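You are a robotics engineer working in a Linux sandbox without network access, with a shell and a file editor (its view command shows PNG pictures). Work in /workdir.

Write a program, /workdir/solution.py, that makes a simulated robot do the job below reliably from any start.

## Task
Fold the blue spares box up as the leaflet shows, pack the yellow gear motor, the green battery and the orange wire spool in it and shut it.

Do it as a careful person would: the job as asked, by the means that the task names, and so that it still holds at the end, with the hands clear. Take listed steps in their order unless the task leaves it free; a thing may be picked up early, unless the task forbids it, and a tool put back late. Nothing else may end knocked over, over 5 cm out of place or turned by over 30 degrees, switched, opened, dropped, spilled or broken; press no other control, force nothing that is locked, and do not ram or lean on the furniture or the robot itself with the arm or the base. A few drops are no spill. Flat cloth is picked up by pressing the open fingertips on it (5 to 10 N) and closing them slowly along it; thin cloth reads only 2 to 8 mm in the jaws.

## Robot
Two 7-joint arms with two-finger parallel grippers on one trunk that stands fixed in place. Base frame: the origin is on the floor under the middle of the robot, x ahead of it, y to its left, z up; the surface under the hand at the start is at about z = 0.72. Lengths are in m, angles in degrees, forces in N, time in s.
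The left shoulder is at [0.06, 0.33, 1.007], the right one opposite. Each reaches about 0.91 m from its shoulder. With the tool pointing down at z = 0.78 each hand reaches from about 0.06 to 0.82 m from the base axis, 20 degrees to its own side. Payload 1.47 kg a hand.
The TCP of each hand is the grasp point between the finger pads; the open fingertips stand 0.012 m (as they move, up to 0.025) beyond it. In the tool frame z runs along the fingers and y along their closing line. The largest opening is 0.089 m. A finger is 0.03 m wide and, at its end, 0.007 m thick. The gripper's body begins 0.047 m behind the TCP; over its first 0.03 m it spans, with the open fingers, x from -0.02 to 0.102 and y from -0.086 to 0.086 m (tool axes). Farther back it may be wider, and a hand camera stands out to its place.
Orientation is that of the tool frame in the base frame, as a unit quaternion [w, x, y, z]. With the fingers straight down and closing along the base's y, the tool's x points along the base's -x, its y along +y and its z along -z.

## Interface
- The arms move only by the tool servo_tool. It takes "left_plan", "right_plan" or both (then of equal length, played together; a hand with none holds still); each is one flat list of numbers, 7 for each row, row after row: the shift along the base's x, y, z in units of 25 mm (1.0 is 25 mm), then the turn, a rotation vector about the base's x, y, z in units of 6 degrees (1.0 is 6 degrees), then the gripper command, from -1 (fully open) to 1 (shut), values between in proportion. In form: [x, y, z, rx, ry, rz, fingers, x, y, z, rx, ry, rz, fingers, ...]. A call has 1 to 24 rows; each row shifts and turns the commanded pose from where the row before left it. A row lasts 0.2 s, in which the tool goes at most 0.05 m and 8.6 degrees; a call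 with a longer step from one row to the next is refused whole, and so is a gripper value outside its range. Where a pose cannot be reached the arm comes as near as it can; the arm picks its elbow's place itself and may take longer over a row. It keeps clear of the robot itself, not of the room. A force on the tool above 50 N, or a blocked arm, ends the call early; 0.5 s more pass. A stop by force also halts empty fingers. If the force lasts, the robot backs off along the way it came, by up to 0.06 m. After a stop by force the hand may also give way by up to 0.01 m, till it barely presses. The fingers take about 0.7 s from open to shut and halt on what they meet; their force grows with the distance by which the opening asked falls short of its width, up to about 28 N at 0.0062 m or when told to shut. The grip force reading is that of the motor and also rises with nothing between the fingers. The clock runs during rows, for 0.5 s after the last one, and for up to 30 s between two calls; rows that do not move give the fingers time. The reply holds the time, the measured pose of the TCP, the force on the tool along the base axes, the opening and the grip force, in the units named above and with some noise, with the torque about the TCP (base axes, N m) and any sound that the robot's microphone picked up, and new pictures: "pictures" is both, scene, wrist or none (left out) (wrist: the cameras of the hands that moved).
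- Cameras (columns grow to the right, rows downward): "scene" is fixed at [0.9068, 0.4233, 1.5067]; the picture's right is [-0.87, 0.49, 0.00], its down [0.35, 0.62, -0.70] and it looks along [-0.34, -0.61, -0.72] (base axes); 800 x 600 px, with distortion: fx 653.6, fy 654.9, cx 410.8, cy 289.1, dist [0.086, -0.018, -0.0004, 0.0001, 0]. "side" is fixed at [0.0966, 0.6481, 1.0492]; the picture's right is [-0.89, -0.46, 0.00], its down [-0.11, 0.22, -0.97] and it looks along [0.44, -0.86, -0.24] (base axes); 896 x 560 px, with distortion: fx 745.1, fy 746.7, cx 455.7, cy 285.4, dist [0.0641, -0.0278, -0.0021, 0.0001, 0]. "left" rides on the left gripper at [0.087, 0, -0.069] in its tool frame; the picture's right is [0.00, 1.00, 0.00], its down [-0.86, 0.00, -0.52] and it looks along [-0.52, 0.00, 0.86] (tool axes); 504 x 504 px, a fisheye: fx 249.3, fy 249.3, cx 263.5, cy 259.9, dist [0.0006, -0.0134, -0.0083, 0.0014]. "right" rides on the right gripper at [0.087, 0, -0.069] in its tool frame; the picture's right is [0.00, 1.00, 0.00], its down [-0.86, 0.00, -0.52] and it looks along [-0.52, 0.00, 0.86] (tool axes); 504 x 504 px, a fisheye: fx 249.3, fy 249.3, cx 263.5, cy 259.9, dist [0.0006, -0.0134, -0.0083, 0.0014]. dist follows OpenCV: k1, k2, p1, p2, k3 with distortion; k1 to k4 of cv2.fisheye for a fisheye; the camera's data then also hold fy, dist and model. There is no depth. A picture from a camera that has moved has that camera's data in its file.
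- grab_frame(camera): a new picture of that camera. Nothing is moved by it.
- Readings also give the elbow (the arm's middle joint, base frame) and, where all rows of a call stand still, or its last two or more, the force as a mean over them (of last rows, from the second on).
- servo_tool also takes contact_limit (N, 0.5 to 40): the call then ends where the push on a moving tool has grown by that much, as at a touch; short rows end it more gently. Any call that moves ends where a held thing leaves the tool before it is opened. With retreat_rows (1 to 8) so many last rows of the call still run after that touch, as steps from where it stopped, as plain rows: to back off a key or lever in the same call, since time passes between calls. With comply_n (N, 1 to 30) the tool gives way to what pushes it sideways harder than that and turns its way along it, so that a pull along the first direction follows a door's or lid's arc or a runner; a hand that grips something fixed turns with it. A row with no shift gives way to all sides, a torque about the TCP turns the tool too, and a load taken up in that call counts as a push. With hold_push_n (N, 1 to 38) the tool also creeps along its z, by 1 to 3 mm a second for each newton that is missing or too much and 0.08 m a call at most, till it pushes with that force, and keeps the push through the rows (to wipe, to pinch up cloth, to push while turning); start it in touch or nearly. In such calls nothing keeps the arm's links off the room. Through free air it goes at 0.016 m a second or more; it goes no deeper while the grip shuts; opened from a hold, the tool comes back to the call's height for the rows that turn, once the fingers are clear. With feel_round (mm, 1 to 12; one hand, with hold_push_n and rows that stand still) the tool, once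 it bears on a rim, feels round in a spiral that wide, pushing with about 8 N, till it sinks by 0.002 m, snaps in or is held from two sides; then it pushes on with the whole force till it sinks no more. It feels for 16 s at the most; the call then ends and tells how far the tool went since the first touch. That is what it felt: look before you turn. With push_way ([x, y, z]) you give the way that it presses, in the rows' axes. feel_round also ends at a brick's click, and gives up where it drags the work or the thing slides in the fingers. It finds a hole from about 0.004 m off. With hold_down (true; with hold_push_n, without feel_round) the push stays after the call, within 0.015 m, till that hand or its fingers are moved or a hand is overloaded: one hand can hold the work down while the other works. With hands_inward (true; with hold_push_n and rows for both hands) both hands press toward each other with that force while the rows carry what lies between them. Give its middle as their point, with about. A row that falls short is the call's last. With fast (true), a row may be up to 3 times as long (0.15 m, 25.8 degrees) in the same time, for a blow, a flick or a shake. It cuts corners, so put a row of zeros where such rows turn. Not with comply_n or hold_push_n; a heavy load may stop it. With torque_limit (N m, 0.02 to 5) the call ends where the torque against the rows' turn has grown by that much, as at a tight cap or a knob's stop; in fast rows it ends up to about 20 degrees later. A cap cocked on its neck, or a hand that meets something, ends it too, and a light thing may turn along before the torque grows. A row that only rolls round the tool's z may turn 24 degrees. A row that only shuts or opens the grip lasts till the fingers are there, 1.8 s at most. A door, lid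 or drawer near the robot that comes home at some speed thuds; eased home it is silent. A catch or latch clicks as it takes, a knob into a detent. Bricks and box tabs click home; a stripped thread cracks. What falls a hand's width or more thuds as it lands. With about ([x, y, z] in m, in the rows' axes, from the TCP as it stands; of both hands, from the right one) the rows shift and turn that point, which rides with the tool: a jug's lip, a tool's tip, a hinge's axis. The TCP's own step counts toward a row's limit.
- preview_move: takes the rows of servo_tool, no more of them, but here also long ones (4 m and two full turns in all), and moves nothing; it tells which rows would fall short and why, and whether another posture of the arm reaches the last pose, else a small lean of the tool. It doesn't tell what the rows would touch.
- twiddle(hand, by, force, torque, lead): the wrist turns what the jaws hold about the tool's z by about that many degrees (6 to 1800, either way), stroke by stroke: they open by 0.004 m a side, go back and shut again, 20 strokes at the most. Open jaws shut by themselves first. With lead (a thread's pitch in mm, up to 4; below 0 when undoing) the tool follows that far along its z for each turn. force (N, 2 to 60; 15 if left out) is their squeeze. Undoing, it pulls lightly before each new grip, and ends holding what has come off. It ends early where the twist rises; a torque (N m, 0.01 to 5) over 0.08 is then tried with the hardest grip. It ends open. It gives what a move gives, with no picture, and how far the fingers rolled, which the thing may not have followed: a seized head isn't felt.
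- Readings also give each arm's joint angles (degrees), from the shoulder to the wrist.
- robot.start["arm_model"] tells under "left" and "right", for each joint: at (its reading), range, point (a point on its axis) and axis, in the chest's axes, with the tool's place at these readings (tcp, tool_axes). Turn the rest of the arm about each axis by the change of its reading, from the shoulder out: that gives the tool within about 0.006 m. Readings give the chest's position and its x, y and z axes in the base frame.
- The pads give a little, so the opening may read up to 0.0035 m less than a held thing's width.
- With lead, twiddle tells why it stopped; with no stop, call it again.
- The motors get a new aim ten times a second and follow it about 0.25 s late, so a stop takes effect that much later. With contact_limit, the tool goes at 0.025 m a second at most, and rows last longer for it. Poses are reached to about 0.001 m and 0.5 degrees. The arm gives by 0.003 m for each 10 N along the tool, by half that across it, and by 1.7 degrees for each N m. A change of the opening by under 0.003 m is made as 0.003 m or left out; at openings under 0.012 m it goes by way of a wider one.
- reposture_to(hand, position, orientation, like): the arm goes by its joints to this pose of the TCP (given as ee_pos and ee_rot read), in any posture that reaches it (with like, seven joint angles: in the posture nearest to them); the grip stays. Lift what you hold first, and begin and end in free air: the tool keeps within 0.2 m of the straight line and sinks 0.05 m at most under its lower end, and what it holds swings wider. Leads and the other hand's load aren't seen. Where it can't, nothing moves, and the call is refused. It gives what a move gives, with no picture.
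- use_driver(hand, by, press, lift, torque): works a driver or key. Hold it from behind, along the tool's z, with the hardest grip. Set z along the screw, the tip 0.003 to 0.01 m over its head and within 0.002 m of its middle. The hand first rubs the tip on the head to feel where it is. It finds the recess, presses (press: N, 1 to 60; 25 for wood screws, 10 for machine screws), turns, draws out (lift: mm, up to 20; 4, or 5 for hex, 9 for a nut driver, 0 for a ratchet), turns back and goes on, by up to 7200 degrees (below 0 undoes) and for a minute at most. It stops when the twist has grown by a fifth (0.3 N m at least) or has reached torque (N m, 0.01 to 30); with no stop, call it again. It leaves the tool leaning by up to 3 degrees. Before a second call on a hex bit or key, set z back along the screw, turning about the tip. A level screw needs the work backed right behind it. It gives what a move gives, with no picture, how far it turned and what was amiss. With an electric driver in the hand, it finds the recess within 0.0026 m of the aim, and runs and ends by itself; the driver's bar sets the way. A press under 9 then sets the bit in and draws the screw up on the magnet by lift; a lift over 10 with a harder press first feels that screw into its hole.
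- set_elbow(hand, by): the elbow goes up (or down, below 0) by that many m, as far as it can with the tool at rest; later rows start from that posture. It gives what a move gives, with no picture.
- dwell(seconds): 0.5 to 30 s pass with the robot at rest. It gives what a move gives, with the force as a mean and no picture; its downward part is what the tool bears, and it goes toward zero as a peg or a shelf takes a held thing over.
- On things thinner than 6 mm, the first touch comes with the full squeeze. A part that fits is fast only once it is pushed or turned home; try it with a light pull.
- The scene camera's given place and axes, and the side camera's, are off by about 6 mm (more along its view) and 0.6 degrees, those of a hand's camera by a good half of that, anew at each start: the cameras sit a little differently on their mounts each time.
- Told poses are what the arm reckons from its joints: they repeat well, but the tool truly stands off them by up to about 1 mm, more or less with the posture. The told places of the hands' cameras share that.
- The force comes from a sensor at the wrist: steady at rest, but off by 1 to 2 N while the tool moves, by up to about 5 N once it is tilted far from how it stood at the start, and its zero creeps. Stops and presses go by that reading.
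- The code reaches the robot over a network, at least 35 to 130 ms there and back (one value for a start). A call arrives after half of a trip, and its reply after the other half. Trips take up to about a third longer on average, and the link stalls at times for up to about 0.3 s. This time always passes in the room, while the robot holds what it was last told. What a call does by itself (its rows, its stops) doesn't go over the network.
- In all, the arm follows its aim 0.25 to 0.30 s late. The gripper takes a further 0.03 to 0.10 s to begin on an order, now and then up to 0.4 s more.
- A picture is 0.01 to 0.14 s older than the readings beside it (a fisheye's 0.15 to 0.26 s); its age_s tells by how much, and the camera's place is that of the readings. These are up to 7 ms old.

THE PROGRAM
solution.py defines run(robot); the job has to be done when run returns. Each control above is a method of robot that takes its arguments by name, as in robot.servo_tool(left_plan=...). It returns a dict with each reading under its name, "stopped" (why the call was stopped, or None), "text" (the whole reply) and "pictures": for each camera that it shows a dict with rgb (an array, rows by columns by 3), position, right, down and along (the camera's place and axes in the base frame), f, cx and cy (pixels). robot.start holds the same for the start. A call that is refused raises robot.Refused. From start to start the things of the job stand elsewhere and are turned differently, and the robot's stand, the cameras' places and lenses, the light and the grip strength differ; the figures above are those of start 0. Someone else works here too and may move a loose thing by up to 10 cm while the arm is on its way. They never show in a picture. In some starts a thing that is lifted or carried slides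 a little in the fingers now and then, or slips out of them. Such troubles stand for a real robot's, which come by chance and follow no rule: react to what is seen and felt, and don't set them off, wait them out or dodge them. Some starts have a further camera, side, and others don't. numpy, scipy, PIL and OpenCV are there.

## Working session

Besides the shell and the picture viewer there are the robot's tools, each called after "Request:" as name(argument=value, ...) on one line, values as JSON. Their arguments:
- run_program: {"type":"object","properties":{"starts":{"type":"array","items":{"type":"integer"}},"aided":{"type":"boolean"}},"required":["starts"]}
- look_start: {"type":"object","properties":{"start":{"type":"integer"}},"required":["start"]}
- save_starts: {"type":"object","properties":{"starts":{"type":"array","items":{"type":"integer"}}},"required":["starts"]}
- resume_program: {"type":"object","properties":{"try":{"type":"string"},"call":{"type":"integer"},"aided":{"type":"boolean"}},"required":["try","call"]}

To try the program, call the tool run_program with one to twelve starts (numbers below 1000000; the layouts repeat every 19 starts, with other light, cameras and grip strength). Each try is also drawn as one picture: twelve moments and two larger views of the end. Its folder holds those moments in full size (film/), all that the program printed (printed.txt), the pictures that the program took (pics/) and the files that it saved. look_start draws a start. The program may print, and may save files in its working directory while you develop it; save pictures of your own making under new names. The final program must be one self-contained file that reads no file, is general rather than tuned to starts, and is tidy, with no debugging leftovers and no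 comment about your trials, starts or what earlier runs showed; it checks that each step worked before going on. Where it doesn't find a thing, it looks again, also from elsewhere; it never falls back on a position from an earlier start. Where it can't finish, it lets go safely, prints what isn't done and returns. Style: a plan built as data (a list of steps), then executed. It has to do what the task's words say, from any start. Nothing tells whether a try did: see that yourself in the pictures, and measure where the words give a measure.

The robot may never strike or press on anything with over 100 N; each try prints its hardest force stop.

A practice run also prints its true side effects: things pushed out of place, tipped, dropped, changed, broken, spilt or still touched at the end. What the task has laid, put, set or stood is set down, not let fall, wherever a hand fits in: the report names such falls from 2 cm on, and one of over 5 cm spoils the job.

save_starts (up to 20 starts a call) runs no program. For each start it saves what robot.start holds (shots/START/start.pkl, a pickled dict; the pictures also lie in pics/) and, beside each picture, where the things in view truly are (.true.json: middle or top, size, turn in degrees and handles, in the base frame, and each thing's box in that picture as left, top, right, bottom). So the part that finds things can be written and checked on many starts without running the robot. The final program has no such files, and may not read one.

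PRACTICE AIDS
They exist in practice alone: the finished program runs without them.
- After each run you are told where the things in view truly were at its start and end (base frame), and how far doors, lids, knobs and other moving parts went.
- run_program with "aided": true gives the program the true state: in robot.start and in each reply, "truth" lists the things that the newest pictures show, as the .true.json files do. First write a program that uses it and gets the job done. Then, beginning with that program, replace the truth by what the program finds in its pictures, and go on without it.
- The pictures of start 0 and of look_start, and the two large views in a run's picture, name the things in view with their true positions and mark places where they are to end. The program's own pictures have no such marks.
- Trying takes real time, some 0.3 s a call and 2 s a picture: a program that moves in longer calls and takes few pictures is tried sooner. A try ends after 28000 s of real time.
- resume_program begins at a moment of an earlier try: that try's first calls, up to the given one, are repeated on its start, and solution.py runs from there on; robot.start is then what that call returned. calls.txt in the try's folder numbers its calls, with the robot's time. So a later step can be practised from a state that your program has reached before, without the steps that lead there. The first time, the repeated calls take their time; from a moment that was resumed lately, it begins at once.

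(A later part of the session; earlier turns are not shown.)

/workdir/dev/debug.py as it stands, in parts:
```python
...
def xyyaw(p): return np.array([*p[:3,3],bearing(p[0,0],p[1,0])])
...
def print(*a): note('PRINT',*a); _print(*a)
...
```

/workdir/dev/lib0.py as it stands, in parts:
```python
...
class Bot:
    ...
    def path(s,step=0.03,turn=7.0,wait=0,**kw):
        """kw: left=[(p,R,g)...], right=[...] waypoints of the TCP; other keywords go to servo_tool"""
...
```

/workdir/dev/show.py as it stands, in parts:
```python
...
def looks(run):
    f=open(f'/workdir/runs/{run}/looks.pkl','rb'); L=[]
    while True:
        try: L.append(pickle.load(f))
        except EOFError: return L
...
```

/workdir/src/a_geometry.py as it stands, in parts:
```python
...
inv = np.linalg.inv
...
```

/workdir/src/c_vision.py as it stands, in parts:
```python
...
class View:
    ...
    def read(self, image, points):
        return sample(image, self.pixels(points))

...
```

```bash
cd /workdir && cat src/h_packing.py src/i_plan.py dev/debug.py dev/vlib.py dev/show.py dev/t8.py
```

```text
# ---------------------------------------------------------------- packing and shutting

GRIP_HEIGHT = 4.5
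SLOTS = {name: tool((x, 1.5, GRIP_HEIGHT - 1)) for name, x in zip(PARTS, (-49, 49, 0))}


def locate(job, hand, name):
    """Look down at where a part was last seen, then wherever its colour shows, then all over the table."""
    part, room = PARTS[name], job.room
    lookouts = [room.parts[name], job.place[:3, 3]] + [np.array([x, y, room.table]) for y in (-230, 0, 230)
                                                       for x in (room.edge + 120, room.edge + 330)]
    for count, lookout in enumerate(spot for spot in lookouts if spot is not None):
        view = job.look_down(hand, lookout, (0, 90, -90)[count % 3])
        found = find_part(view, part, lookout)
        spot = found[:3, 3] if found is not None else spot_part([view, job.view('scene')], part, room.table, room.top)
        if spot is not None and (found is None or norm(spot - lookout) > 60):
            found = find_part(job.look_down(hand, spot, 90), part, spot)
        if found is not None:
            room.parts[name] = found[:3, 3]
            return found
    raise Setback(f'the {name} is nowhere to be seen')


def carrying_way(job, hand, grasps, slot):
    """One of the grasps, and the lowest way from there to above the slot that keeps clear of the lid."""
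    lid = carry(job.place, folded(job.shape, np.r_[RIM[::2, :3], FACES]))
    lid = lid[lid[:, 2] > job.room.table + WALL + 5]
    detours = [[]] + [[point] for point in carry(job.place, np.array([(x, y, 0) for x in (-260, 0, 260) for y in (-150, 0)]))]
    options = []
    for grasp, height, detour in itertools.product(grasps, (WALL + 14, hover_height(job.shape)), detours):
        corners = np.array([grasp[:3, 3], *detour, slot[:3, 3]])
        lengths = np.r_[0, np.cumsum(norm(np.diff(corners, axis=0)) + 1)]
        spin = wrap(bearing(*slot[:2, 0]) - bearing(*grasp[:2, 0]))
        way = [shift(*(np.interp(share * lengths[-1], lengths, axis) for axis in (corners - corners[0]).T[:2]), height)
               @ turn(Z, share * spin, corners[0]) @ grasp for share in np.linspace(0, 1, 14)]
        ease, balls = comfort(job.room, hand.side, np.array(way))
        gap = (norm(balls[:, :len(HAND_BALLS), None] - lid).min(-1, initial=999) - np.maximum(HAND_BALLS[:, 3], 45)).min()
        options.append((min(ease, gap / 15, 0.7) - height / 500 - lengths[-1] / 4000 - abs(spin) / 2000, grasp, way))
    return max(options, key=lambda option: option[0])[1:]


def lower(hand, pose, slack):
    """Set down what the hand holds. It may be borne up to `slack` above the pose."""
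    if not hand.move(shift(z=-10) @ pose, step=3, contact_limit=3) or hand.point()[2] > pose[2, 3] + slack:
        raise Setback('the part does not come to rest where it should')


def pack(job, crew):
    hand, name = crew.worker, crew.step.part
    part, seat = PARTS[name], SLOTS[name] @ roll_for(SAME, crew.flipped)
    job.park(crew.helper, 900)
    found = locate(job, hand, name)
    grasp, way = carrying_way(job, hand, [found @ tool((0, 0, GRIP_HEIGHT), grip) for grip in part.grips], job.place @ seat)
    hand.fly(shift(z=hover_height(job.shape)) @ grasp)
    for height in (80, 45):
        hand.move(shift(z=height) @ grasp, rest=2, gap=part.length + 15)
        again = find_part(job.view(hand.side), part, found[:3, 3])
        if again is None or norm(again[:3, 3] - found[:3, 3]) > 25:
            raise Setback(f'the {name} is not where it was')
        found = again
        grasp = min((found @ tool((0, 0, GRIP_HEIGHT), grip) for grip in part.grips), key=lambda pose: norm(pose[:3, 0] - grasp[:3, 0])) \
            if len(part.grips) == 2 else shift(*found[:3, 3] - grasp[:3, 3] + GRIP_HEIGHT * Z) @ grasp
    hand.move(shift(z=35) @ grasp, rest=1)
    if hand.move(grasp, step=4, contact_limit=4) and hand.point()[2] > grasp[2, 3] + 6:
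        raise Setback(f'the fingers do not go round the {name}')
    hand.relief = part.length + 8, []
    hand.move(rest=5, gap=0)
    if not -7 < hand.opening() - part.length < 3:
        raise Setback(f'the fingers did not shut on the {name}')
    way[0] = shift(z=way[0][2, 3] - grasp[2, 3]) @ grasp
    try:
        hand.move(way[0], step=12)
        hand.move(*way[1:], step=25, rest=2)
        job.sight(hand)
        hand.move(shift(z=WALL + 10) @ job.place @ seat, step=25, rest=1)
        lower(hand, job.place @ seat, 8)
    except Setback:
        job.rig.wait(1)
        if hand.opening() > part.length / 2:
            hand.nudge(z=way[0][2, 3] - hand.point()[2], step=12)
            nearest = np.argmin([norm(pose[:3, 3] - hand.point()) for pose in way])
            hand.move(*way[nearest::-1], step=25, rest=1)
            lower(hand, grasp, 30)
        else:
            job.room.parts[name] = hand.point() * (1, 1, 0) + job.room.table * Z
        raise
    job.room.parts[name] = (job.place @ seat)[:3, 3] * (1, 1, 0) + job.room.table * Z


def lies_inside(job, name):
    """Whether a part lies in the box near its slot, clear of where the lid's flaps come down."""
    part, hand = PARTS[name], job.hands[nearest_side(job.place[:3, 3])]
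    for camera in (0, 90):
        found = find_part(job.look_down(hand, job.place[:3, 3], camera), part, job.place[:3, 3])
        if found is not None:
            ends = carry(inv(job.place) @ found, part.length / 2 * np.array([-Y, Y]))
            middle = ends.mean(0)
            return abs(middle[0] - SLOTS[name][0, 3]) < 7 and abs(middle[1] - 3) < 12 and (len(part.grips) > 2 or abs(ends[0, 0] - middle[0]) < 8)
    return False


def before_tuck(y, up, lean=6):
    """The guiding fingers in front of the box, with their near corner at a place of the box's y."""
    return tool((y - 61.5, -22, up), 180, lean, 180, -15)


def over_lid(angle):
    """The fingers on the lid, with the back wall upright and the lid folded to an angle."""
    lean = 35 - 0.27 * angle
    spot = turn(Y, -angle, (0, 0, 42.5)) @ (1.5 + max(0, -30 * cos(angle + lean)), 22, 42.5 + 63, 1)
    return tool(spot[:3], 0, lean, 0, -15)


SWING = [shift(y=22) @ under_lid(*spot, 35) for spot in zip([10, *np.linspace(15, 90, 10)], [175, *np.linspace(127, 105, 10)])] \
    + [over_lid(angle) for angle in range(4, 69, 8)]


def shut(job, crew):
    """Swing the lid over against a backstop, stroke the tuck in behind the front wall, and press the lid home."""
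    hand, guide = crew.worker, crew.helper
    job.approach(guide, crew.frame, crew.helper_flipped, before_tuck(-58, 55, 30))
    job.descend(guide, before_tuck(-58, 56, 30))
    if not guide.move(before_tuck(-58, 38, 30), step=2, contact_limit=4):
        raise Setback('the front wall was not felt')
    guide.nudge(z=-3, rest=1)
    guide.held_at, guide.relief = guide.measured(), (0, [guide.frame @ before_tuck(-100, 62, 30) @ guide.roll])
    job.approach(hand, crew.frame, crew.flipped, SWING[0])
    job.descend(hand, SWING[0])
    hand.move(*SWING[1:11], step=12)
    hand.relief = 0, [hand.frame @ pose @ hand.roll for pose in [*SWING[-1:4:-1], SWING[0]]]
    for poses in (SWING[11:16], SWING[16:]):
        if hand.move(*poses, step=4, contact_limit=9):
            raise Setback('the wings do not go in')
    guide.move(before_tuck(-66, 52, 30), before_tuck(-80, 58))
    guide.move(*[before_tuck(*spot) for spot in ((-71, 58), (-65, 51), (-58, 47), (-51, 46.5))], step=3, rest=2)
    hand.move(over_lid(74), over_lid(80), step=3, rest=2)
    for _ in range(8):
        if hand.point(-15)[2] < over_lid(79)[2, 3] + 15 * sin(14) or hand.force()[2] > 9:
            break
        hand.nudge(-0.4, 0, -2, rest=2)
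    guide.nudge(-12, 0, 2, rest=1)
    for _ in range(10):
        if hand.force()[2] > 16:
            break
        hand.nudge(-0.4, 0, -3, rest=2)
    if hand.point(15)[2] > WALL + 3:
        raise Setback('the tuck does not go in')
    job.rig.wait(6)
    hand.relief = 0, [shift(z=up) @ hand.aim for up in range(2, 22, 2)]
    for side in (hand, guide):
        job.withdraw(side)
    job.rig.wait(10)


# ---------------------------------------------------------------- the plan

def flap_step(crease, frame, width, push, lever, most, slack, hold, others=()):
    way = [finger(width + 8, 0), behind_flap(90, width, lever), behind_flap(most, width, lever)]
    return Step(f'fold the {crease}', partial(fold_flap, width=width, push=push, lever=lever, most=most), [frame], way, hold,
                folds={crease: (0.595 * most, slack), **dict(others)})


HALVES = {'right': SAME, 'left': MIRROR_X}
ENDS = {'front': MIRROR_Y, 'back': SAME}

SIDE_STEPS = [flap_step(f'{half} side', SIDES[f'{half} side'], 40, 13, 30, 147.5, 13, (-108, 0, 30),
                        {f'{half} {end} ear': (-17, 180) for end in ENDS}) for half in HALVES]
LATER_STEPS = [
    *[Step(f'fold the {half} {end} ear in', fold_ear, [across @ along @ shift(82, 58.5)],
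           [behind_ear(angle) for angle in (-32, 60, 152)], (-100, -88, 30), folds={f'{half} {end} ear': (90, 25)})
      for end, along in ENDS.items() for half, across in HALVES.items()],
    *[Step(f'square the {name}', square_side, [frame], [SIDE_GRIP], folds={name: (88, 8)}) for name, frame in SIDES.items()],
    Step('roll the front wall over and lock it', lock_front, [across @ hinge(-ROLL_AT, -61.5, -90) for across in HALVES.values()],
         [finger(95, 0), finger(-6, 66), finger(-57, 20), finger(-39, 4)], (-97, ROLL_AT - 14, 36), [on_wall_top(-6, 44)],
         {'front wall': (90, 10), 'wall top': (90, 90), 'inner wall': (90, 90)}, clicks=2),
    Step('fold the back wall up', fold_back, [BACK], [finger(196, 0), RAISE[2], RAISE[-1]], (-62, 0, 25),
         folds={'back wall': (48, 20), 'lid': (12, 30)}),
    Step('lay the lid back', lay_back, [BACK], [on_lid(75, 140), on_lid(0, 80)], (-80, 0, 25),
         folds={'back wall': (0, 12), 'lid': (0, 12)}),
    *[flap_step(f'{half} wing', across @ hinge(77, 171, 0), 32, 15, 24, 156, 9, (-96, -4, 34)) for half, across in HALVES.items()],
    flap_step('tuck', hinge(0, 215.5, 90), 34.2, 17, 24, 100, 15, (-68, 0, 34)),
    Step('stand the back wall up', raise_lid, list(HALVES.values()), [on_wing(0), on_wing(56)], (0, 0, 25),
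         folds={'back wall': (48, 22)}),
    *[Step(f'pack the {name}', pack, [SAME], [slot], part=name) for name, slot in SLOTS.items()],
    Step('shut the lid', shut, [across @ BACK for across in HALVES.values()], [SWING[0], SWING[10], over_lid(80)],
         assist=[before_tuck(-58, 44, 30), before_tuck(-51, 46.5)], folds={'back wall': (90, 12), 'lid': (90, 12), 'tuck': (88, 180)}),
]


def perform(job, step, later):
    """Do a step and see that it worked, with a few more goes if it did not."""
    failed, job.rig.clicks = [], 0
    for _ in range(4):
        trouble = None
        try:
            job.attempt(step, later, failed)
        except Setback as setback:
            trouble = str(setback)
        job.look(step)
        if step.clicks:
            trouble = None if job.rig.clicks >= step.clicks else trouble or 'the tabs did not click home'
        if step.part:
            trouble = None if lies_inside(job, step.part) else trouble or f'the {step.part} does not lie in its place'
            job.packed += [step.part] * (not trouble)
        trouble = trouble or next((f'the {name} stands at {job.shape[name]:.0f} degrees'
                                   for name, (angle, slack) in step.folds.items() if abs(job.shape[name] - angle) > slack), None)
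        if not trouble:
            return
        print(f'{step.name}: {trouble}')
    raise Setback(trouble)


def find_blank(job):
    for tries_left in (2, 1, 0):
        try:
            return job.survey()
        except Setback as setback:
            print(f'find the blank: {setback}')
            if not tries_left:
                raise


def run(robot):
    job = Job(robot)
    plan = SIDE_STEPS + LATER_STEPS
    try:
        find_blank(job)
        plan[:2] = sorted(SIDE_STEPS, key=lambda step: -merits([step], {}, job.room, job.place[None]).item())
        while plan:
            perform(job, plan[0], plan[1:])
            plan.pop(0)
    except Setback as setback:
        print(f'Stopped because {setback}. Not done:', '; '.join(step.name for step in plan))

# ======== development harness (not part of the final program)
import pickle, time, os, traceback, zlib
np.set_printoptions(suppress=True,linewidth=220,precision=1)
class D: truth={}; fresh=set(); calls=0; t=0; job=None; log=[]; nlook=0; pics=[]
def note(*a): D.log.append('%4d %5.0f '%(D.calls,D.t)+' '.join(str(x) for x in a)); open('log.txt','a').write(D.log[-1]+'\n')
def short(n): return ''.join(w[0] for w in n.split()).upper() if ' ' in n else n
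def absorb(o):
    t=o.get('truth')
    if t:
        t=t['things'] if isinstance(t,dict) else t
        for x in t:
            n=x['name'].replace('blue spares box ','').replace('lid wing','wing').replace('lid flap','tuck'); D.truth[n]=x; D.fresh.add(n)
    if o.get('time_s') is not None: D.t=o['time_s']
class Spy:
    def __init__(s,r): s.r=r; s.start=r.start; s.Refused=r.Refused; absorb(r.start)
    def __getattr__(s,n):
        def f(**k):
            D.calls+=1
            try: o=getattr(s.r,n)(**k)
            except s.r.Refused as e: note('REFUSED',n,str(e)[:200]); raise
            if n!='grab_frame': D.fresh=set()
            else: D.pics.append((D.calls,k['camera']))
            absorb(o)
            for l in o['text'].split('\n'):
                if 'heard' in l or 'short' in l: note('   >>',l[:160])
            if o.get('stopped') and 'as much as was asked' not in str(o['stopped']): note('   !!',str(o['stopped'])[:140])
            if n=='servo_tool' and TRACE and D.job:
                for h in D.job.hands.values():
                    if h.side+'_plan' in k:
                        old=D.job.rig.reply; D.job.rig.reply=o
                        open('trace.txt','a').write('%d %.1f %s %d c-%s c+%s F%s g%.1f %s\n'%(D.calls,D.t,h.side[0],len(k[h.side+'_plan'])//7,h.point(-15),h.point(15),h.force(),h.opening(),'STOP' if o['stopped'] else '')); D.job.rig.reply=old
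            return o
        return f
def truth_place():
    T=D.truth
    if 'blue spares box' not in D.fresh: return None
    A=[(0,0)]; B=[T['blue spares box']['centre'][:2]]
    for k,v in {'front wall':(0,-61.5),'back wall':(0,61.5),'left side':(-81.5,0),'right side':(81.5,0)}.items():
        if k in D.fresh: A.append(v); B.append(T[k]['pivot'][:2])
    A=np.array(A,float); B=np.array(B)*1000; a=A-A.mean(0); b=B-B.mean(0)
    yaw=bearing((a*b).sum(),(a[:,0]*b[:,1]-a[:,1]*b[:,0]).sum()) if len(A)>2 else T['blue spares box']['yaw']; R=turn(Z,yaw)
    return shift(*(B.mean(0)-R[:2,:2]@A.mean(0)),720.0)@R
def xyyaw(p): return np.array([*p[:3,3],bearing(p[0,0],p[1,0])])
def err(job):
    p=truth_place(); return '' if p is None else 'err%s'%xyyaw(inv(p)@job.place)
def angles(job):
    return ' '.join('%s %.0f'%(short(n),a)+('/%.0f%s'%(D.truth[n]['now'],'' if n in D.fresh else '?') if n in D.truth else '') for n,a in job.shape.items())
def wrapm(cls,name,after,before=None):
    f=getattr(cls,name)
    def g(s,*a,**k):
        if before: before(s,*a,**k)
        r=f(s,*a,**k); after(s,r,*a,**k); return r
    setattr(cls,name,g)
def keep(kind,job,before):
    open('looks.pkl','ab').write(pickle.dumps(dict(kind=kind,call=D.calls,pics=D.pics[-3:],before=before,place=job.place,shape=job.shape,truth={n:D.truth[n] for n in D.fresh},tplace=truth_place())))
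def pre(s,*a,**k): D.before=(s.place,dict(s.shape),list(a[0].folds) if a and isinstance(a[0],Step) else ())
wrapm(Job,'look',lambda s,r,*a:(note('  look',xyyaw(s.place),err(s),D.agree,angles(s)),keep('look',s,D.before)),pre)
wrapm(Job,'approach',lambda s,r,h,*a,**k:(note('  over',h.side,xyyaw(inv(D.before[0])@s.place)[[0,1,3]],err(s),D.agree,np.int32(h.reading('joint angles'))),keep('over',s,D.before)),pre)
wrapm(Job,'survey',lambda s,r:note('survey',xyyaw(s.place),err(s),D.agree,'edge',s.room.edge,'wall',s.room.wall))
_agreement=agreement
def agreement(*a): D.agree=_agreement(*a).astype(int); return D.agree
_plan_slide=plan_slide
def plan_slide(steps,shape,room,place,grips):
    t=time.time(); p=_plan_slide(steps,shape,room,place,grips)
    note('  slide',p and (p[:3],len(p[3]),xyyaw(p[3][-1]),merits(steps,shape,room,p[3][-1][None])[:,0]),'%.1fs'%(time.time()-t)); return p
_Crew=Crew
def Crew(step,frame,worker,flipped,helper,hf):
    note('  crew',worker.side,'flip' if flipped else '','mirror' if np.linalg.det(frame)<0 else '','merit',merits([step],D.job.shape,D.job.room,D.job.place[None])[0],'hold F',helper.force() if step.hold else '')
    return _Crew(step,frame,worker,flipped,helper,hf)
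class Halt(Exception): pass
_perform=perform
def perform(job,step,later):
    state={k:v for k,v in vars(job).items() if k not in('rig','hands')}
    if not os.path.exists('room.pkl'): open('room.pkl','wb').write(zlib.compress(pickle.dumps({k:(np.float16(v) if k=='to_tall' else v) for k,v in vars(job.room).items()}),1))
    state['room']=None; state['cameras']={k:vars(c) for k,c in job.cameras.items()}; state['plan']=[s.name for s in [step]+later]; state['parts']=job.room.parts
    pickle.dump(state,open('state_%d.pkl'%D.calls,'wb'))
    note('STEP',step.name)
    if step.name==STOP or D.count==MAXSTEPS: raise Halt
    D.count+=1
    _perform(job,step,later)
_print=print
def print(*a): note('PRINT',*a); _print(*a)
_run=run; _init=Job.__init__
def init(s,r): _init(s,r); D.job=s
Job.__init__=init
def run(robot):
    D.count=0; t=time.time(); spy=Spy(robot)
    try:
        if RESUME:
            d,n=RESUME; D.calls=n; job=Job(spy); st=pickle.load(open(f'/workdir/runs/{d}/state_{n}.pkl','rb'))
            for k,c in st.pop('cameras').items(): vars(job.cameras[k]).update(c)
            names=st.pop('plan'); parts=st.pop('parts'); vars(job).update(st); job.room=Room.__new__(Room)
            vars(job.room).update(pickle.loads(zlib.decompress(open(f'/workdir/runs/{d}/room.pkl','rb').read()))); job.room.to_tall=np.float32(job.room.to_tall); job.room.parts=parts; job.room.wall=getattr(job.room,'wall',-630)
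            for h in job.hands.values(): h.gap=0
            every=SIDE_STEPS+LATER_STEPS; plan=[s for s in every if s.name in names] if len(names)<len(every)-1 else [s for n in names for s in every if s.name==n]
            plan+=[s for s in every[max(i for i,s in enumerate(every) if s.name in names)+1:]]
            try:
                while plan: perform(job,plan[0],plan[1:]); plan.pop(0)
            except Setback as e: print('Stopped',e)
        else: _run(spy)
    except Halt: pass
    except Exception: note(traceback.format_exc()); _print(traceback.format_exc()[-600:])
    note('END real %.0f'%(time.time()-t))
import glob,json,pickle,os,time
from PIL import Image
src=''.join(open('/workdir/src/'+f).read() for f in sorted(os.listdir('/workdir/src')) if f.endswith('.py'))
exec(compile(src,'all.py','exec'))
np.set_printoptions(suppress=True,linewidth=200,precision=2)
def loadpic(path):
    p=json.load(open(path.replace('.png','.json'))); p['rgb']=np.array(Image.open(path).convert('RGB')); return p
def load(s):
    d=pickle.load(open(f'/workdir/shots/{s}/start.pkl','rb')); T={}
    for f in glob.glob(f'/workdir/shots/{s}/pics/*.true.json'):
        for t in json.load(open(f))['things']: T[t['name']]=t
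    return d,T
def runviews(run,lo=0,hi=10**6,cams=None):
    cams=cams if cams is not None else {}
    V=[]
    for f in sorted(glob.glob(f'/workdir/runs/{run}/pics/*.png'),key=lambda f:int(os.path.basename(f).split('_')[0])):
        n,c=os.path.basename(f)[:-4].split('_')
        if lo<=int(n)<=hi and c!='side':
            v=View(cams.setdefault(c,Camera()),loadpic(f)); v.name=c; v.n=int(n); V.append(v)
    return V,cams
def xyyaw(p): return np.array([*p[:3,3],bearing(p[0,0],p[1,0])])
def draw(view,place,shape,scale=2,crop=True):
    im=cv2.resize(view.lens['rgb'],None,fx=scale,fy=scale,interpolation=cv2.INTER_CUBIC)
    w,f,sp,n=view.silhouette(place,shape); off,ag=view.edges(sp,n,2)
    for p,o,a in zip(sp,off,ag): cv2.circle(im,tuple(np.int32(np.rint((p+0.5)*scale-0.5))),1,(0,255,0) if np.isfinite(o) else (255,0,0) if a else (255,255,0),-1)
    if crop and len(sp):
        c=(sp.min(0)+sp.max(0))/2*scale; r=(sp.max(0)-sp.min(0)).max()/2*scale+20
        im=cv2.warpAffine(im,np.float32([[250/r,0,250-c[0]*250/r],[0,250/r,250-c[1]*250/r]]),(500,500),flags=cv2.INTER_AREA)
    return im
def sheet(ims,path,n=4):
    ims=list(ims)
    while len(ims)%n: ims.append(ims[0]*0)
    cv2.imwrite(path,np.vstack([np.hstack(ims[i:i+n]) for i in range(0,len(ims),n)])[...,::-1])
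MID={'front wall':(0,-82.1),'wall top':(0,-105.9),'inner wall':(0,-129),'back wall':(0,82),'lid':(0,159),'lid flap':(0,232.5)}
PIV={'front wall':(0,-61.5),'wall top':(0,-102.5),'inner wall':(0,-109.3),'back wall':(0,61.5),'lid':(0,102.6),'lid flap':(0,215.5)}
for sd,sg in (('left',-1),('right',1)):
    PIV.update({sd+' side':(81.5*sg,0),sd+' front ear':(102.6*sg,-58.3),sd+' back ear':(102.6*sg,58.3),sd+' lid wing':(77*sg,159.4)})
def truepose(s):
    T=load(s)[1]; A=[(0,0)]; B=[T['blue spares box']['centre'][:2]]
    for k,v in PIV.items():
        if 'blue spares box '+k in T: A.append(v); B.append(T['blue spares box '+k]['pivot'][:2])
    A=np.array(A,float); B=np.array(B)*1000; a=A-A.mean(0); b=B-B.mean(0)
    yaw=bearing((a*b).sum(),(a[:,0]*b[:,1]-a[:,1]*b[:,0]).sum()); R=turn(Z,yaw)
    return shift(*(B.mean(0)-R[:2,:2]@A.mean(0)),720.0)@R
exec(open('/workdir/dev/vlib.py').read())
import sys
def looks(run):
    f=open(f'/workdir/runs/{run}/looks.pkl','rb'); L=[]
    while True:
        try: L.append(pickle.load(f))
        except EOFError: return L
def cams_of(run):
    st=pickle.load(open(sorted(glob.glob(f'/workdir/runs/{run}/state_*.pkl'))[0],'rb')); C={}
    for k,c in st['cameras'].items(): C[k]=Camera(); vars(C[k]).update(c)
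    return C
def pics_of(run):
    fs=sorted(glob.glob(f'/workdir/runs/{run}/pics/*.png'),key=lambda f:int(os.path.basename(f).split('_')[0]))
    return {(int(os.path.basename(f).split('_')[0]),os.path.basename(f)[:-4].split('_')[1]):f for f in fs}
exec(open('/workdir/dev/vlib.py').read())
import sys
def rooms():
    for s in (2,5,8,18):
        V,cams=runviews(f'045_start{s}',1,28); p=truepose(s)
        q,_=fit(V,p,{},cameras=list(cams.values()),reaches=(12,8,5,3,2,2)); yield s,Room(V,q),q
for s,R,q in rooms():
    t=time.time(); first=[merits([st],{},R,q[None])[0,0] for st in SIDE_STEPS]; k=int(np.argmax(first))
    shape=SIDE_STEPS[k].result({}); steps=[SIDE_STEPS[1-k]]+LATER_STEPS
    print(s,xyyaw(q),'first',np.round(first,2),'here',merits(steps,shape,R,q[None])[:,0],round(time.time()-t,1)); t=time.time()
    plan=plan_slide(steps,shape,R,q,[SIDE_STEPS[k].frames[0]@SIDE_GRIP])
    if plan: print('   ',plan[:3],len(plan[3]),xyyaw(plan[3][-1]),merits(steps,shape,R,plan[3][-1][None])[:,0],round(time.time()-t,1))
    else: print('none',time.time()-t)
```

```bash
cd /workdir && ls runs | tail -20; ls runs/052_start12 | head -40; tail -40 runs/052_start12/log.txt; nproc; free -g
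```

```text
040_start11
041_start11
042_start11
043_start11
044_start11
045_start18
045_start2
045_start5
045_start8
048_start5
048_start8
049_start8
050_start8
051_start8
052_start0
052_start12
052_start18
052_start2
052_start5
052_start8
calls.txt
film
film.png
log.txt
looks.pkl
pics
printed.txt
room.pkl
solution.py
state_144.pkl
state_186.pkl
state_213.pkl
state_241.pkl
state_285.pkl
state_299.pkl
state_313.pkl
state_393.pkl
state_41.pkl
state_458.pkl
state_483.pkl
state_84.pkl
trace.txt
 397   699   over left [ 3.8 -0.2  1.4] err[ 3.5 -1.3  0.2  1.4] [136  11] [ 20  -1   5 139   0  42 -27]
 410   721   look [ 413.9  281.6  720.2 -158.7] err[-0.6 -1.5  0.2 -0.3] [638  39] RS 94/90 RFE 111/90 RBE 89/89? LS 95/90 LFE 97/90 LBE 85/90? FW 92/89 WT 89/82 IW 90/97
 413   725   over left [ 0.4 -1.1  0.3] err[-0.2 -2.6  0.2  0. ] [171   3] [  1  10   0 124  11  73  16]
 420   736   crew right   merit [1.] hold F [-0.7  0.3 25.4]
 423   740   over right [ 0.4  2.3 -0. ] err[ 0.4 -0.4  0.2 -0.1] [139   0] [ 40  27  -2  98   0  54 107]
 458   794   look [ 413.9  280.9  720.2 -158.7] err[-0.5 -0.4  0.2 -0.1] [456  40] RS 94/90? RFE 112/90 RBE 91/90? LS 95/90 LFE 97/90 LBE 85/90 FW 91/89 WT 89/82 IW 90/97 BW 42/42? lid 18/18
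 458   794 STEP lay the lid back
 461   798   over left [ 0.1 -2.5  0.4] err[-0.3 -2.8  0.2  0.3] [126   1] [ -2   1   0 119   9  88  17]
 468   810   crew right flip  merit [1.] hold F [-0.2  0.5 24.6]
 471   814   over right [0.3 4.5 0. ] err[0.  1.3 0.2 0.2] [168   3] [ 52  35  -1  71   1  73 119]
 483   842   look [ 412.8  282.1  720.2 -158.4] err[-0.  -1.9  0.2  0.2] [622  14] RS 95/90? RFE 113/90 RBE 89/90? LS 94/90 LFE 97/90 LBE 84/90? FW 93/89 WT 89/82 IW 90/97 BW 5/7? lid 9/6
 483   842 STEP fold the right wing
 483   842   slide ((0, 'right', 0), 20, array([412.8,  42.1, 720.2,  -8.4]), array([-0.1, -0.1, -0.3,  1. ,  1. ,  1. ,  1. ,  0.5])) 2.2s
 486   850   over right [0.3 0.4 0. ] err[ 0.3 -1.7  0.2  0.1] [142  30] [ 64  40   0  77   0  61 132]
 499   870   look [413.   43.2 720.2  -8.6] err[ 0.5 -0.4  0.2  0.3] [484  12] RS 94/90 RFE 113/90 RBE 88/89? LS 94/90 LFE 97/90 LBE 87/90? FW 90/89 WT 88/82 IW 90/96 BW 5/8? lid 11/6
 502   874   over left [-1.4 -1.6  0. ] err[-1.  -2.1  0.2  0.2] [208   0] [   1    8    5  126   20   68 -148]
 509   885   crew right   merit [-0.1] hold F [-1.2 -0.4 34.2]
 510   885 REFUSED reposture_to it found no way there; nothing moved
 517   892   look [413.1  43.2 720.2  -8.6] err[ 0.5 -0.4  0.2  0.3] [484  12] RS 94/90 RFE 113/90 RBE 86/89? LS 94/90 LFE 97/90 LBE 89/90? FW 90/89 WT 87/82 IW 90/96 BW 5/8? lid 12/6 RW 1/0?
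 517   892 PRINT fold the right wing: reposture_to was refused: it found no way there; nothing moved
 517   892   slide None 2.5s
 520   900   over left [-1.4 -2.   0. ] err[-0.9 -2.2  0.2  0.3] [204   3] [   3    9    3  126   21   68 -148]
 527   911   crew right flip  merit [-0.1] hold F [-1.3 -0.6 34.5]
 528   911 REFUSED reposture_to it found no way there; nothing moved
 535   918   look [413.   43.3 720.2  -8.6] err[ 0.5 -0.4  0.2  0.3] [487  13] RS 94/90 RFE 113/90 RBE 85/89? LS 94/90 LFE 97/90 LBE 92/90? FW 90/89 WT 87/82 IW 90/96 BW 5/9? lid 12/6 RW 2/0?
 535   918 PRINT fold the right wing: reposture_to was refused: it found no way there; nothing moved
 535   918   slide None 2.4s
 538   925   over left [-1.5 -1.8  0. ] err[-1.  -2.   0.2  0.3] [204   1] [   1    9    6  126   20   68 -148]
 545   936   crew right   merit [-0.1] hold F [-0.8 -0.2 33.3]
 546   936 REFUSED reposture_to it found no way there; nothing moved
 553   943   look [413.1  43.2 720.2  -8.6] err[ 0.3 -0.5  0.2  0.1] [481  12] RS 94/90 RFE 114/90 RBE 84/89? LS 94/90 LFE 97/90 LBE 93/90? FW 90/89 WT 86/82 IW 90/96 BW 6/9? lid 12/6 RW 2/0?
 553   943 PRINT fold the right wing: reposture_to was refused: it found no way there; nothing moved
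 553   943   slide None 2.5s
 556   950   over left [-1.4 -1.6  0. ] err[-0.9 -1.9  0.2  0.2] [209   0] [   2    9    4  126   21   68 -148]
 563   961   crew right flip  merit [-0.1] hold F [-0.7 -1.1 33.5]
 564   961 REFUSED reposture_to it found no way there; nothing moved
 571   968   look [413.4  43.1 720.2  -8.6] err[ 0.6 -0.2  0.2  0.2] [497  13] RS 95/90 RFE 114/90 RBE 80/89? LS 94/90 LFE 97/90 LBE 94/90? FW 89/89 WT 85/82 IW 90/96 BW 6/10? lid 13/7 RW 2/0?
 571   968 PRINT fold the right wing: reposture_to was refused: it found no way there; nothing moved
 571   968 PRINT Stopped because reposture_to was refused: it found no way there; nothing moved. Not done: fold the right wing; fold the left wing; fold the tuck; stand the back wall up; pack the yellow gear motor; pack the green battery; pack the orange wire spool; shut the lid
 571   968 END real 1874
2
               total        used        free      shared  buff/cache   available
Mem:               3           0           3           0           0           3
Swap:              0           0           0
```

View /workdir/start0/pics/000_side.png

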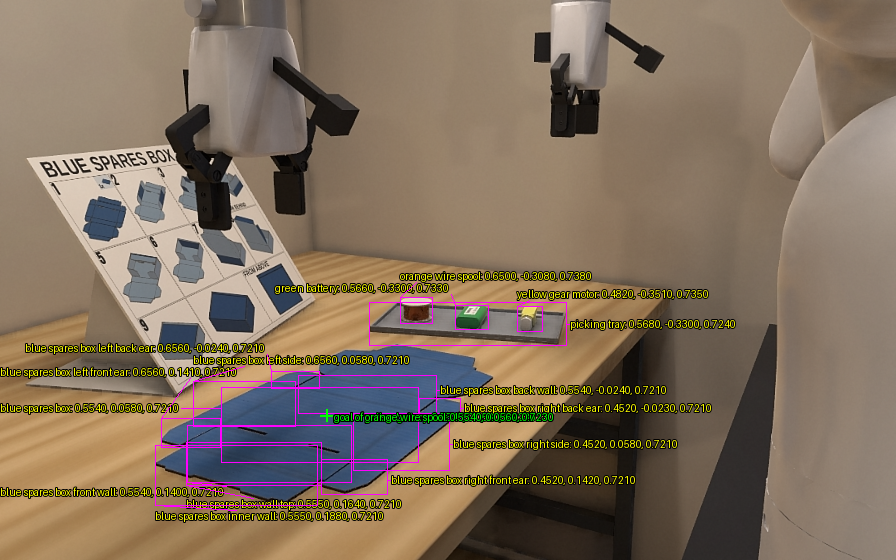

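```bash
cd /workdir && cat > dev/t12.py <<'E'
exec(open('/workdir/dev/show.py').read())
import collections
S=collections.defaultdict(list)
for run in sorted(glob.glob('/workdir/runs/'+sys.argv[1]+'_*')):
    for L in looks(os.path.basename(run)):
        if L['tplace'] is None: continue
        e=xyyaw(inv(L['tplace'])@L['place']); b=xyyaw(inv(L['tplace'])@L['before'][0])
        S[L['kind']].append([*e[[0,1,3]],*b[[0,1,3]]])
for k,v in S.items():
    v=np.array(v); print(k,len(v)); print(' mean',v.mean(0),'\n med abs',np.median(abs(v),0),'\n p90',np.percentile(abs(v),90,axis=0),'\n max',abs(v).max(0))
E
python3 dev/t12.py 052; grep -A45 "STEP fold the back wall" runs/052_start0/log.txt | cut -c1-230 | head -30
```

```text
over 156
 mean [ 0.24 -1.61  0.04  0.04 -1.48  0.02] 
 med abs [0.71 1.83 0.15 0.6  1.56 0.17] 
 p90 [1.81 2.93 0.37 1.43 2.82 0.31] 
 max [4.53 3.77 1.45 2.76 3.62 0.44]
look 101
 mean [ 0.08 -1.34  0.01  0.14 -1.49 -0.02] 
 med abs [0.52 1.46 0.19 0.93 1.75 0.24] 
 p90 [1.38 2.67 0.36 2.54 3.17 0.56] 
 max [ 2.76  3.49  0.64  4.   15.44  2.11]
 354   615 STEP fold the back wall up
 357   619   over right [ 0.3  3.  -0.2] err[ 0.8  0.2  0.4 -0.1] [164   0] [33 33  2 95 38 47 83]
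 364   630   crew left   merit [0.6] hold F [ 0.5 -0.1 24.4]
 367   635   over left [ 0.2 -1.9  0.3] err[-0.1 -2.4  0.4  0.1] [147   0] [-12  -3   8 140  -1  42 101]
 397   678   look [529.6  97.5 720.4  15.1] err[ 0.9 -3.5  0.4 -0.2] [670  11] BW 4/6? lid 9/6 RS 93/90? RFE 97/90 RBE 82/91? LS 94/90 LFE 99/90 LBE 84/90 FW 93/89 WT 65/81 IW 90/98
 397   678 PRINT fold the back wall up: the fingers slipped off the edge of the flap
 400   682   over right [-0.3  3.5 -0.2] err[ 0.4  0.1  0.4 -0.2] [162   0] [33 33  1 95 38 47 83]
 407   693   crew left flip  merit [0.6] hold F [ 0.8  0.8 24.6]
 410   696   over left [ 1.6 -2.6  0.3] err[ 0.6 -3.   0.4  0. ] [117   2] [ -6  -2   1 140  -2  42 -77]
 422   712   look [530.3  98.  720.4  14.9] err[ 0.5 -3.4  0.4 -0.2] [682  13] BW 4/6? lid 9/6 RS 93/90? RFE 96/90 RBE 81/91? LS 94/90 LFE 99/90 LBE 83/90? FW 93/89 WT 61/81 IW 94/98
 422   712 PRINT fold the back wall up: something is in the way
 422   712   slide ((0, 'left', 0), 6, array([530.3, -22. , 720.4,  -0.1]), array([1. , 1. , 1. , 0.5, 1. , 1. , 1. , 1. , 1. , 0.8])) 3.9s
 426   725   over left [-2.6  0.1 -0.5] err[-2.2 -3.3  0.4 -0.6] [152   2] [ 22  29  -1  96   0  54 125]
 438   743   look [531.  -21.3 720.4  -0. ] err[ 0.8 -3.1  0.4  0.2] [753   5] BW 3/6? lid 10/6 RS 93/90? RFE 96/90 RBE 80/91? LS 94/90 LFE 99/90 LBE 81/90 FW 94/89 WT 56/81 IW 99/98
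 441   747   over right [-0.7  2.3 -0.2] err[ 0.2 -0.9  0.4 -0.2] [214   1] [22 33  0 92 29 69 53]
 448   758   crew left   merit [1.] hold F [ 0.7  0.4 24.2]
 451   763   over left [ 0.7 -0.6  0.2] err[-0.1 -1.9  0.4 -0. ] [136   3] [  9  10   0 124  -2  45 101]
 463   780   look [531.7 -20.8 720.4  -0.1] err[ 1.  -3.1  0.4 -0.3] [757   5] BW 3/6? lid 10/6 RS 93/90? RFE 96/90 RBE 79/91? LS 94/90 LFE 99/90 LBE 79/90 FW 94/89 WT 57/81 IW 104/98
 463   780 PRINT fold the back wall up: something is in the way
 466   784   over right [-0.6  2.5 -0.1] err[ 0.3 -0.5  0.4 -0.2] [214   1] [21 33  2 92 28 68 54]
 473   795   crew left flip  merit [1.] hold F [ 0.4  0.2 24.4]
 476   798   over left [ 1.7 -1.9  0.3] err[ 0.6 -3.   0.4  0.1] [119   2] [  7  10   2 124  -2  45 -78]
 487   815   look [532.6 -20.3 720.4  -0.1] err[ 0.7 -3.1  0.4 -0.1] [774   4] BW 3/6? lid 10/6 RS 93/90? RFE 96/90 RBE 78/91? LS 94/90 LFE 99/90 LBE 77/90 FW 94/89 WT 56/81 IW 108/98
 487   815 PRINT fold the back wall up: something is in the way
 487   815 PRINT Stopped because something is in the way. Not done: fold the back wall up; lay the lid back; fold the right wing; fold the left wing; fold the tuck; stand the back wall up; pack the yellow gear motor; pack the gree
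 487   815 END real 1598
```

```bash
cd /workdir && awk '$1>=420 && $1<=456' runs/052_start12/trace.txt; echo; awk '$1>=468 && $1<=480' runs/052_start12/trace.txt; cat runs/052_start12/log.txt | cut -c1-200 | head -60
```

```text
420 736.2 l 4 c-[-62.3 -25.   16.4] c+[-62.1   1.2   1.8] F[-0.7  0.3 25.4] g0.0 
422 740.1 r 2 c-[196.    0.2 109.7] c+[226.    0.3 110.5] F[0.1 0.4 0.2] g0.0 
424 741.5 r 3 c-[196.6  -0.4  55.2] c+[226.5  -0.6  56.1] F[ 0.2 -0.2  0.1] g0.0 
425 744.1 r 10 c-[195.6  -0.4   5.3] c+[225.6  -0.5   6.2] F[-0.2 -0.3 -0.1] g0.0 
426 745.1 r 2 c-[195.4  -0.3   5.8] c+[225.4  -0.4   6.6] F[-0.1 -0.3  0. ] g0.0 
427 746.9 r 6 c-[195.7  -0.1   0. ] c+[225.7  -0.2   0.8] F[-0.   0.6 -0.1] g0.0 STOP
428 748.3 r 4 c-[191.3   0.4   0.3] c+[221.3   0.6   1.1] F[0.3 0.2 0.5] g0.0 
429 749.7 r 4 c-[187.6  -0.3   0. ] c+[217.6  -0.1   0.8] F[ 0.3  0.1 -0.1] g0.0 
430 751.2 r 4 c-[187.5   0.1  -0.2] c+[217.5   0.2   0.8] F[ 4.5 -1.8  2.8] g0.0 
431 752.6 r 4 c-[187.5   0.1  -0.1] c+[217.4   0.1   0.9] F[ 6.5 -0.1  1.1] g0.0 
432 753.8 r 3 c-[187.3   0.1  -0.2] c+[217.2  -0.1   0.9] F[ 8.7 -0.9  1.9] g0.0 
433 755.3 r 4 c-[187.5   0.3   1.6] c+[217.4   0.1   2.8] F[8.4 0.3 0.1] g0.0 
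434 756.7 r 4 c-[187.4   0.3   3.9] c+[217.3   0.2   5.1] F[ 8.   0.  -0.1] g0.0 
435 758.1 r 4 c-[186.4   0.3  16.9] c+[216.4   0.2  18. ] F[ 6.3 -0.7  0.2] g0.0 
436 759.6 r 4 c-[184.7   0.4  30.1] c+[214.7   0.4  31.1] F[ 4.6 -0.2  0.4] g0.0 
437 761.0 r 4 c-[182.    0.4  43.2] c+[212.    0.4  44.2] F[ 3.4 -0.5  0.1] g0.0 
438 762.4 r 4 c-[178.6   0.2  55.3] c+[208.6   0.2  56.3] F[ 3.1 -0.2  0. ] g0.0 
439 763.8 r 4 c-[174.6   0.3  66.7] c+[204.6   0.3  67.7] F[3.5 0.7 0.5] g0.0 
440 765.3 r 4 c-[169.1   0.3  78.9] c+[199.    0.4  79.9] F[3.4 0.  0.4] g0.0 
441 766.7 r 4 c-[163.   -0.1  90.2] c+[193.   -0.   91.1] F[2.9 0.5 0.5] g0.0 
442 768.1 r 4 c-[156.5   0.1 100.9] c+[186.5   0.2 101.8] F[ 2.9 -0.2  0.9] g0.0 
443 769.5 r 4 c-[148.2  -0.1 112. ] c+[178.1  -0.  112.8] F[2.8 0.5 0.8] g0.0 
444 771.0 r 4 c-[140.3  -0.1 121.4] c+[170.3  -0.  122.2] F[2.5 1.  0.9] g0.0 
445 772.4 r 4 c-[131.3  -0.3 130.2] c+[161.3  -0.2 131. ] F[2.6 0.5 1.1] g0.0 
446 773.8 r 4 c-[122.   -0.7 138.5] c+[152.   -0.6 139.3] F[1.2 0.7 0.2] g0.0 
447 775.7 r 6 c-[108.6  -0.4 105.9] c+[134.6  -0.3  90.9] F[ 0.9  0.5 -2. ] g0.0 
448 781.1 r 24 c-[ 0.8  0.3 42.4] c+[22.9  0.6 22.1] F[ 6.9 -2.9  6.7] g0.0 
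449 785.3 r 18 c-[172.4  -0.8  82. ] c+[194.7  -0.7  61.9] F[ 1.   0.4 -2.3] g0.0 
450 786.6 r 3 c-[499.1  62.1 840.2] c+[507.4  41.4 820.1] F[ 0.7 -0.9 -2.6] g0.0 
451 787.6 l 2 c-[388.7 273.9 738.4] c+[412.9 283.4 723.5] F[0.2 0.1 0.3] g0.0 
452 789.2 l 5 c-[389.4 273.9 837.8] c+[413.6 283.4 822.9] F[ 0.1  0.1 -0. ] g0.0 

468 810.3 l 4 c-[-80.  -25.6  16.8] c+[-80.    0.5   2.1] F[-0.2  0.5 24.6] g0.0 
470 814.5 r 2 c-[ 75.6   0.1 199.8] c+[ 45.6   0.1 199.8] F[ 0.4  0.2 -0.3] g0.0 
472 819.3 r 20 c-[113.8  -0.7  16. ] c+[83.8 -0.7 16. ] F[-0.1  0.4  0.6] g0.0 
473 821.4 r 6 c-[109.8  -1.2   3.3] c+[79.8 -1.2  3.3] F[-0.7  0.4  0.5] g0.0 STOP
475 832.2 r 8 c-[465.7 146.7 919.3] c+[476.9 118.9 919.3] F[0.1 0.3 0.6] g0.0 
476 833.3 l 2 c-[382.4 291.2 739.7] c+[406.5 300.8 724.7] F[ 0.3 -0.1 -0.2] g0.0 
477 835.5 l 8 c-[383.1 291.5 927.4] c+[407.2 301.1 912.4] F[ 0.1  0.1 -0.5] g0.0 
  41    58 survey [337.8 115.2 720.2 -24.3] err[ 0.1 -2.1  0.2 -0.1] [2675    6] edge 190.0 wall -540.0
  41    58 STEP fold the right side
  44    66   over right [ 0.4 -0.4 -0. ] err[ 0.3 -2.6  0.2  0. ] [221   0] [  70   21    3  111  -37   57 -148]
  51    77   crew left   merit [0.6] hold F [-0.1 -0.1 28.4]
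  54    81   over left [ 0.1 -0.3 -0. ] err[ 0.7 -3.6  0.2  0.2] [223   1] [ 32  11   1 122   0  44  10]
  84   134   look [336.1 116.5 720.2 -24.3] err[-0.  -1.7  0.2 -0.3] [713  12] RS 94/90 RFE 114/-26 RBE -24/-26?
  84   134 STEP fold the left side
  84   134   slide ((0, 'right', 0), 18, array([ 416.1,  276.5,  720.2, -159.3]), array([ 0.8, -0. ,  0.9,  1. ,  1. ,  1. ,  0.9,  0.2,  1. ,  1. ,  0.8,  1. ,  1. ,  0.9,  0.7,  0.7,  0.5,  0.7])) 5
  88   147   over right [ 1.3 -0.  -0.1] err[ 1.1 -2.2  0.2 -0. ] [138  19] [ 49  21   0 108   0  50 -15]
 101   168   look [ 415.5  278.5  720.2 -158.9] err[-0.2 -1.7  0.2  0.1] [663  45] RS 94/90? RFE 114/-26 RBE -24/-26
 104   173   over right [-1.1  0.9  0. ] err[-1.2 -1.1  0.2 -0.2] [238  10] [  63   36    1   92  -40   34 -106]
 111   184   crew left  mirror merit [0.8] hold F [ 0.5 -0.2 28.2]
 114   188   over left [-0.5 -1.9  0. ] err[-0.4 -2.2  0.2  0.2] [236   0] [  0  11   0 122   0  44  21]
 144   241   look [ 415.3  280.2  720.2 -159. ] err[-0.2 -2.1  0.2  0.3] [592  49] RS 95/90? RFE 114/-26 RBE -24/-26 LS 94/91 LFE 114/-29 LBE -27/-29?
 144   241 STEP fold the right front ear in
 144   241   slide ((0, 'right', 0), 20, array([455.3, 200.2, 720.2,  -9. ]), array([1. , 1. , 1. , 0.2, 1. , 1. , 0.6, 0.8, 0.7, 0.6, 0.2, 0.8, 1. , 1. , 0.9, 0.8, 0.4])) 5.5s
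 147   252   over right [-0.1  0.9 -0. ] err[-0.1 -1.2  0.2  0.1] [156  23] [ 64  40   0  77   0  62 133]
 159   271   look [454.8 199.6 720.2  -9.2] err[ 0.2 -1.8  0.2 -0.2] [557  67] RS 94/90? RFE 114/-26 RBE -24/-26? LS 95/91? LFE 114/-29 LBE -26/-29
 162   275   over left [ 0.4 -0.4  0. ] err[ 0.2 -2.3  0.2  0.2] [245   9] [-15   0  14 139  38  52 -37]
 169   287   crew right  mirror merit [1.] hold F [ 1.   1.4 29. ]
 172   292   over right [ 0.3 -1.5  0. ] err[ 0.6 -3.8  0.2  0.3] [128  16] [ 41  45  -2  68   4  67 138]
 186   322   look [455.  199.6 720.2  -9.2] err[ 0.4 -1.7  0.2 -0.2] [626  43] RS 87/82? RFE 95/87 RBE -23/-26? LS 95/91? LFE 114/-29 LBE -26/-29
 186   322 STEP fold the left front ear in
 189   328   over left [-1.1 -0.2 -0. ] err[-1.  -2.   0.2  0.3] [181   5] [  3  20   0 110  19  73 119]
 196   340   crew right flip  merit [1.] hold F [ 0.3  0.2 29.1]
 199   342   over right [ 2.4 -0.1 -0.3] err[ 1.  -2.2  0.2  0.2] [144  13] [ 60  20   1 109  -4  48 -16]
 213   372   look [455.2 199.7 720.2  -9.3] err[ 0.1 -1.7  0.2 -0.3] [674  22] RS 87/82? RFE 99/87 RBE -23/-26? LS 88/83? LFE 92/87 LBE -26/-29
 213   372 STEP fold the right back ear in
 216   377   over right [ 0.7 -0.6  0. ] err[ 0.5 -2.3  0.2  0.4] [225   3] [ 59  31   1  97 -41  47 -81]
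 223   388   crew left   merit [1.] hold F [ 1.4  0.5 27.1]
 226   393   over left [ 0.4  1.4 -0.1] err[ 0.6 -2.2  0.2  0.1] [200   2] [  8  19   0 110   0  53  88]
 241   424   look [455.4 200.6 720.2  -9.3] err[-0.1 -1.8  0.2 -0.3] [676  21] RS 87/83? RFE 101/87 RBE 87/90? LS 88/83? LFE 94/87 LBE -26/-29
 241   424 STEP fold the left back ear in
 241   424   slide ((0, 'right', 0), 20, array([ 415.4,  240.6,  720.2, -159.3]), array([0.9, 1. , 0.9, 0.4, 1. , 1. , 0.7, 0.8, 1. , 0.7, 0.7, 1. , 0.6, 0.6])) 5.4s
 244   434   over right [ 1.6 -0.8 -0.1] err[ 1.5 -2.6  0.2  0. ] [180   4] [ 47  58   0  46   0  75 -32]
 257   455   look [ 415.1  240.4  720.2 -159.2] err[ 0.  -1.9  0.2  0.2] [629   7] RS 94/90? RFE 103/87 RBE 86/90 LS 87/83 LFE 95/87 LBE -27/-29?
 260   459   over right [-0.4  0.7 -0. ] err[-0.2 -1.3  0.2  0. ] [251  10] [ 69  50   1  64 -33  70 -72]
 267   470   crew left  mirror merit [1.] hold F [-0.   0.5 28.1]
 270   474   over left [-0.7 -1.5  0.1] err[ 0.8 -1.5  0.2  0.2] [195  10] [ 13  15   0 115   2  50 -57]
 285   505   look [ 415.9  241.6  720.2 -159.3] err[ 0.4 -2.   0.2 -0.3] [624   6] RS 94/90? RFE 105/87 RBE 88/89 LS 86/83 LFE 95/87 LBE 89/90?
 285   505 STEP square the right side
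 285   505   crew right   merit [1.] hold F 
 288   510   over right [ 0.2  0.8 -0.1] err[ 0.2 -1.1  0.2 -0. ] [145  23] [ 63  33   0  89   0  56 131]
 299   529   look [ 412.6  240.7  720.2 -159.1] err[ 0.2 -2.1  0.2  0.1] [626   8] RS 95/90? RFE 108/87 RBE 88/89 LS 86/83 LFE 96/87 LBE 88/90?
 299   529 STEP square the left side
 299   529   crew left  mirror merit [0.9] hold F 
 302   533   over left [0.1 0.2 0.1] err[ 0.1 -1.8  0.2  0.3] [157  14] [  8   2   0 134   0  43 -61]
 313   550   look [ 413.2  241.4  720.2 -159.4] err[-0.1 -1.9  0.2  0.1] [650   7] RS 95/90? RFE 110/87 RBE 87/89 LS 93/90 LFE 97/87 LBE 86/90?
 313   550 STEP roll the front wall over and lock it
 313   550   slide ((1, 'left', 1), 22, array([493.2, 201.4, 720.2,  35.6]), array([0.9, 0.2, 0.4, 0.6, 0.2, 0.2, 1. , 1. , 1. , 0.9, 0.5])) 4.9s
 317   563   over left [-0.2 -0.1 -0. ] err[-0.1 -2.1  0.2 -0.1] [191  35] [  7   2   0 134   0  43 118]
 330   584   look [491.6 202.6 720.2  35.6] err[-0.6 -1.4  0.2  0.1] [696  22] RS 94/90? RFE 111/87? RBE 89/89 LS 93/90 LFE 97/87 LBE 86/90?
 333   591   over left [-0.9  1.6  0.2] err[-1.4  0.   0.2  0. ] [145   2] [ -7   4   7 135  37  52 144]
 340   602   crew right   merit [0.9] hold F [ 0.3 -1.1 36.7]
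 343   607   over right [ 0.5 -3.2 -0.2] err[-0.8 -2.9  0.2  0.2] [122   0] [37 35  0 87 -1 57 92]
 380   668    >> heard: click, click
 393   687   look [493.2 202.3 720.2  36.6] err[-0.4 -0.9  0.2  0.2] [682  23] RS 94/90? RFE 111/90? RBE 90/89 LS 95/91 LFE 97/90 LBE 86/90? FW 93/89 WT 89/82 IW 90/97
 393   687 STEP fold the back wall up
 393   687   slide ((1, 'left', 1), 22, array([ 413.2,  282.3,  720.2, -158.4]), array([1. , 1. , 0.8, 1. , 1. , 0.8, 0.7, 0.7, 0.5, 0.8])) 4.2s
 397   699   over left [ 3.8 -0.2  1.4] err[ 3.5 -1.3  0.2  1.4] [136  11] [ 20  -1   5 139   0  42 -27]
```

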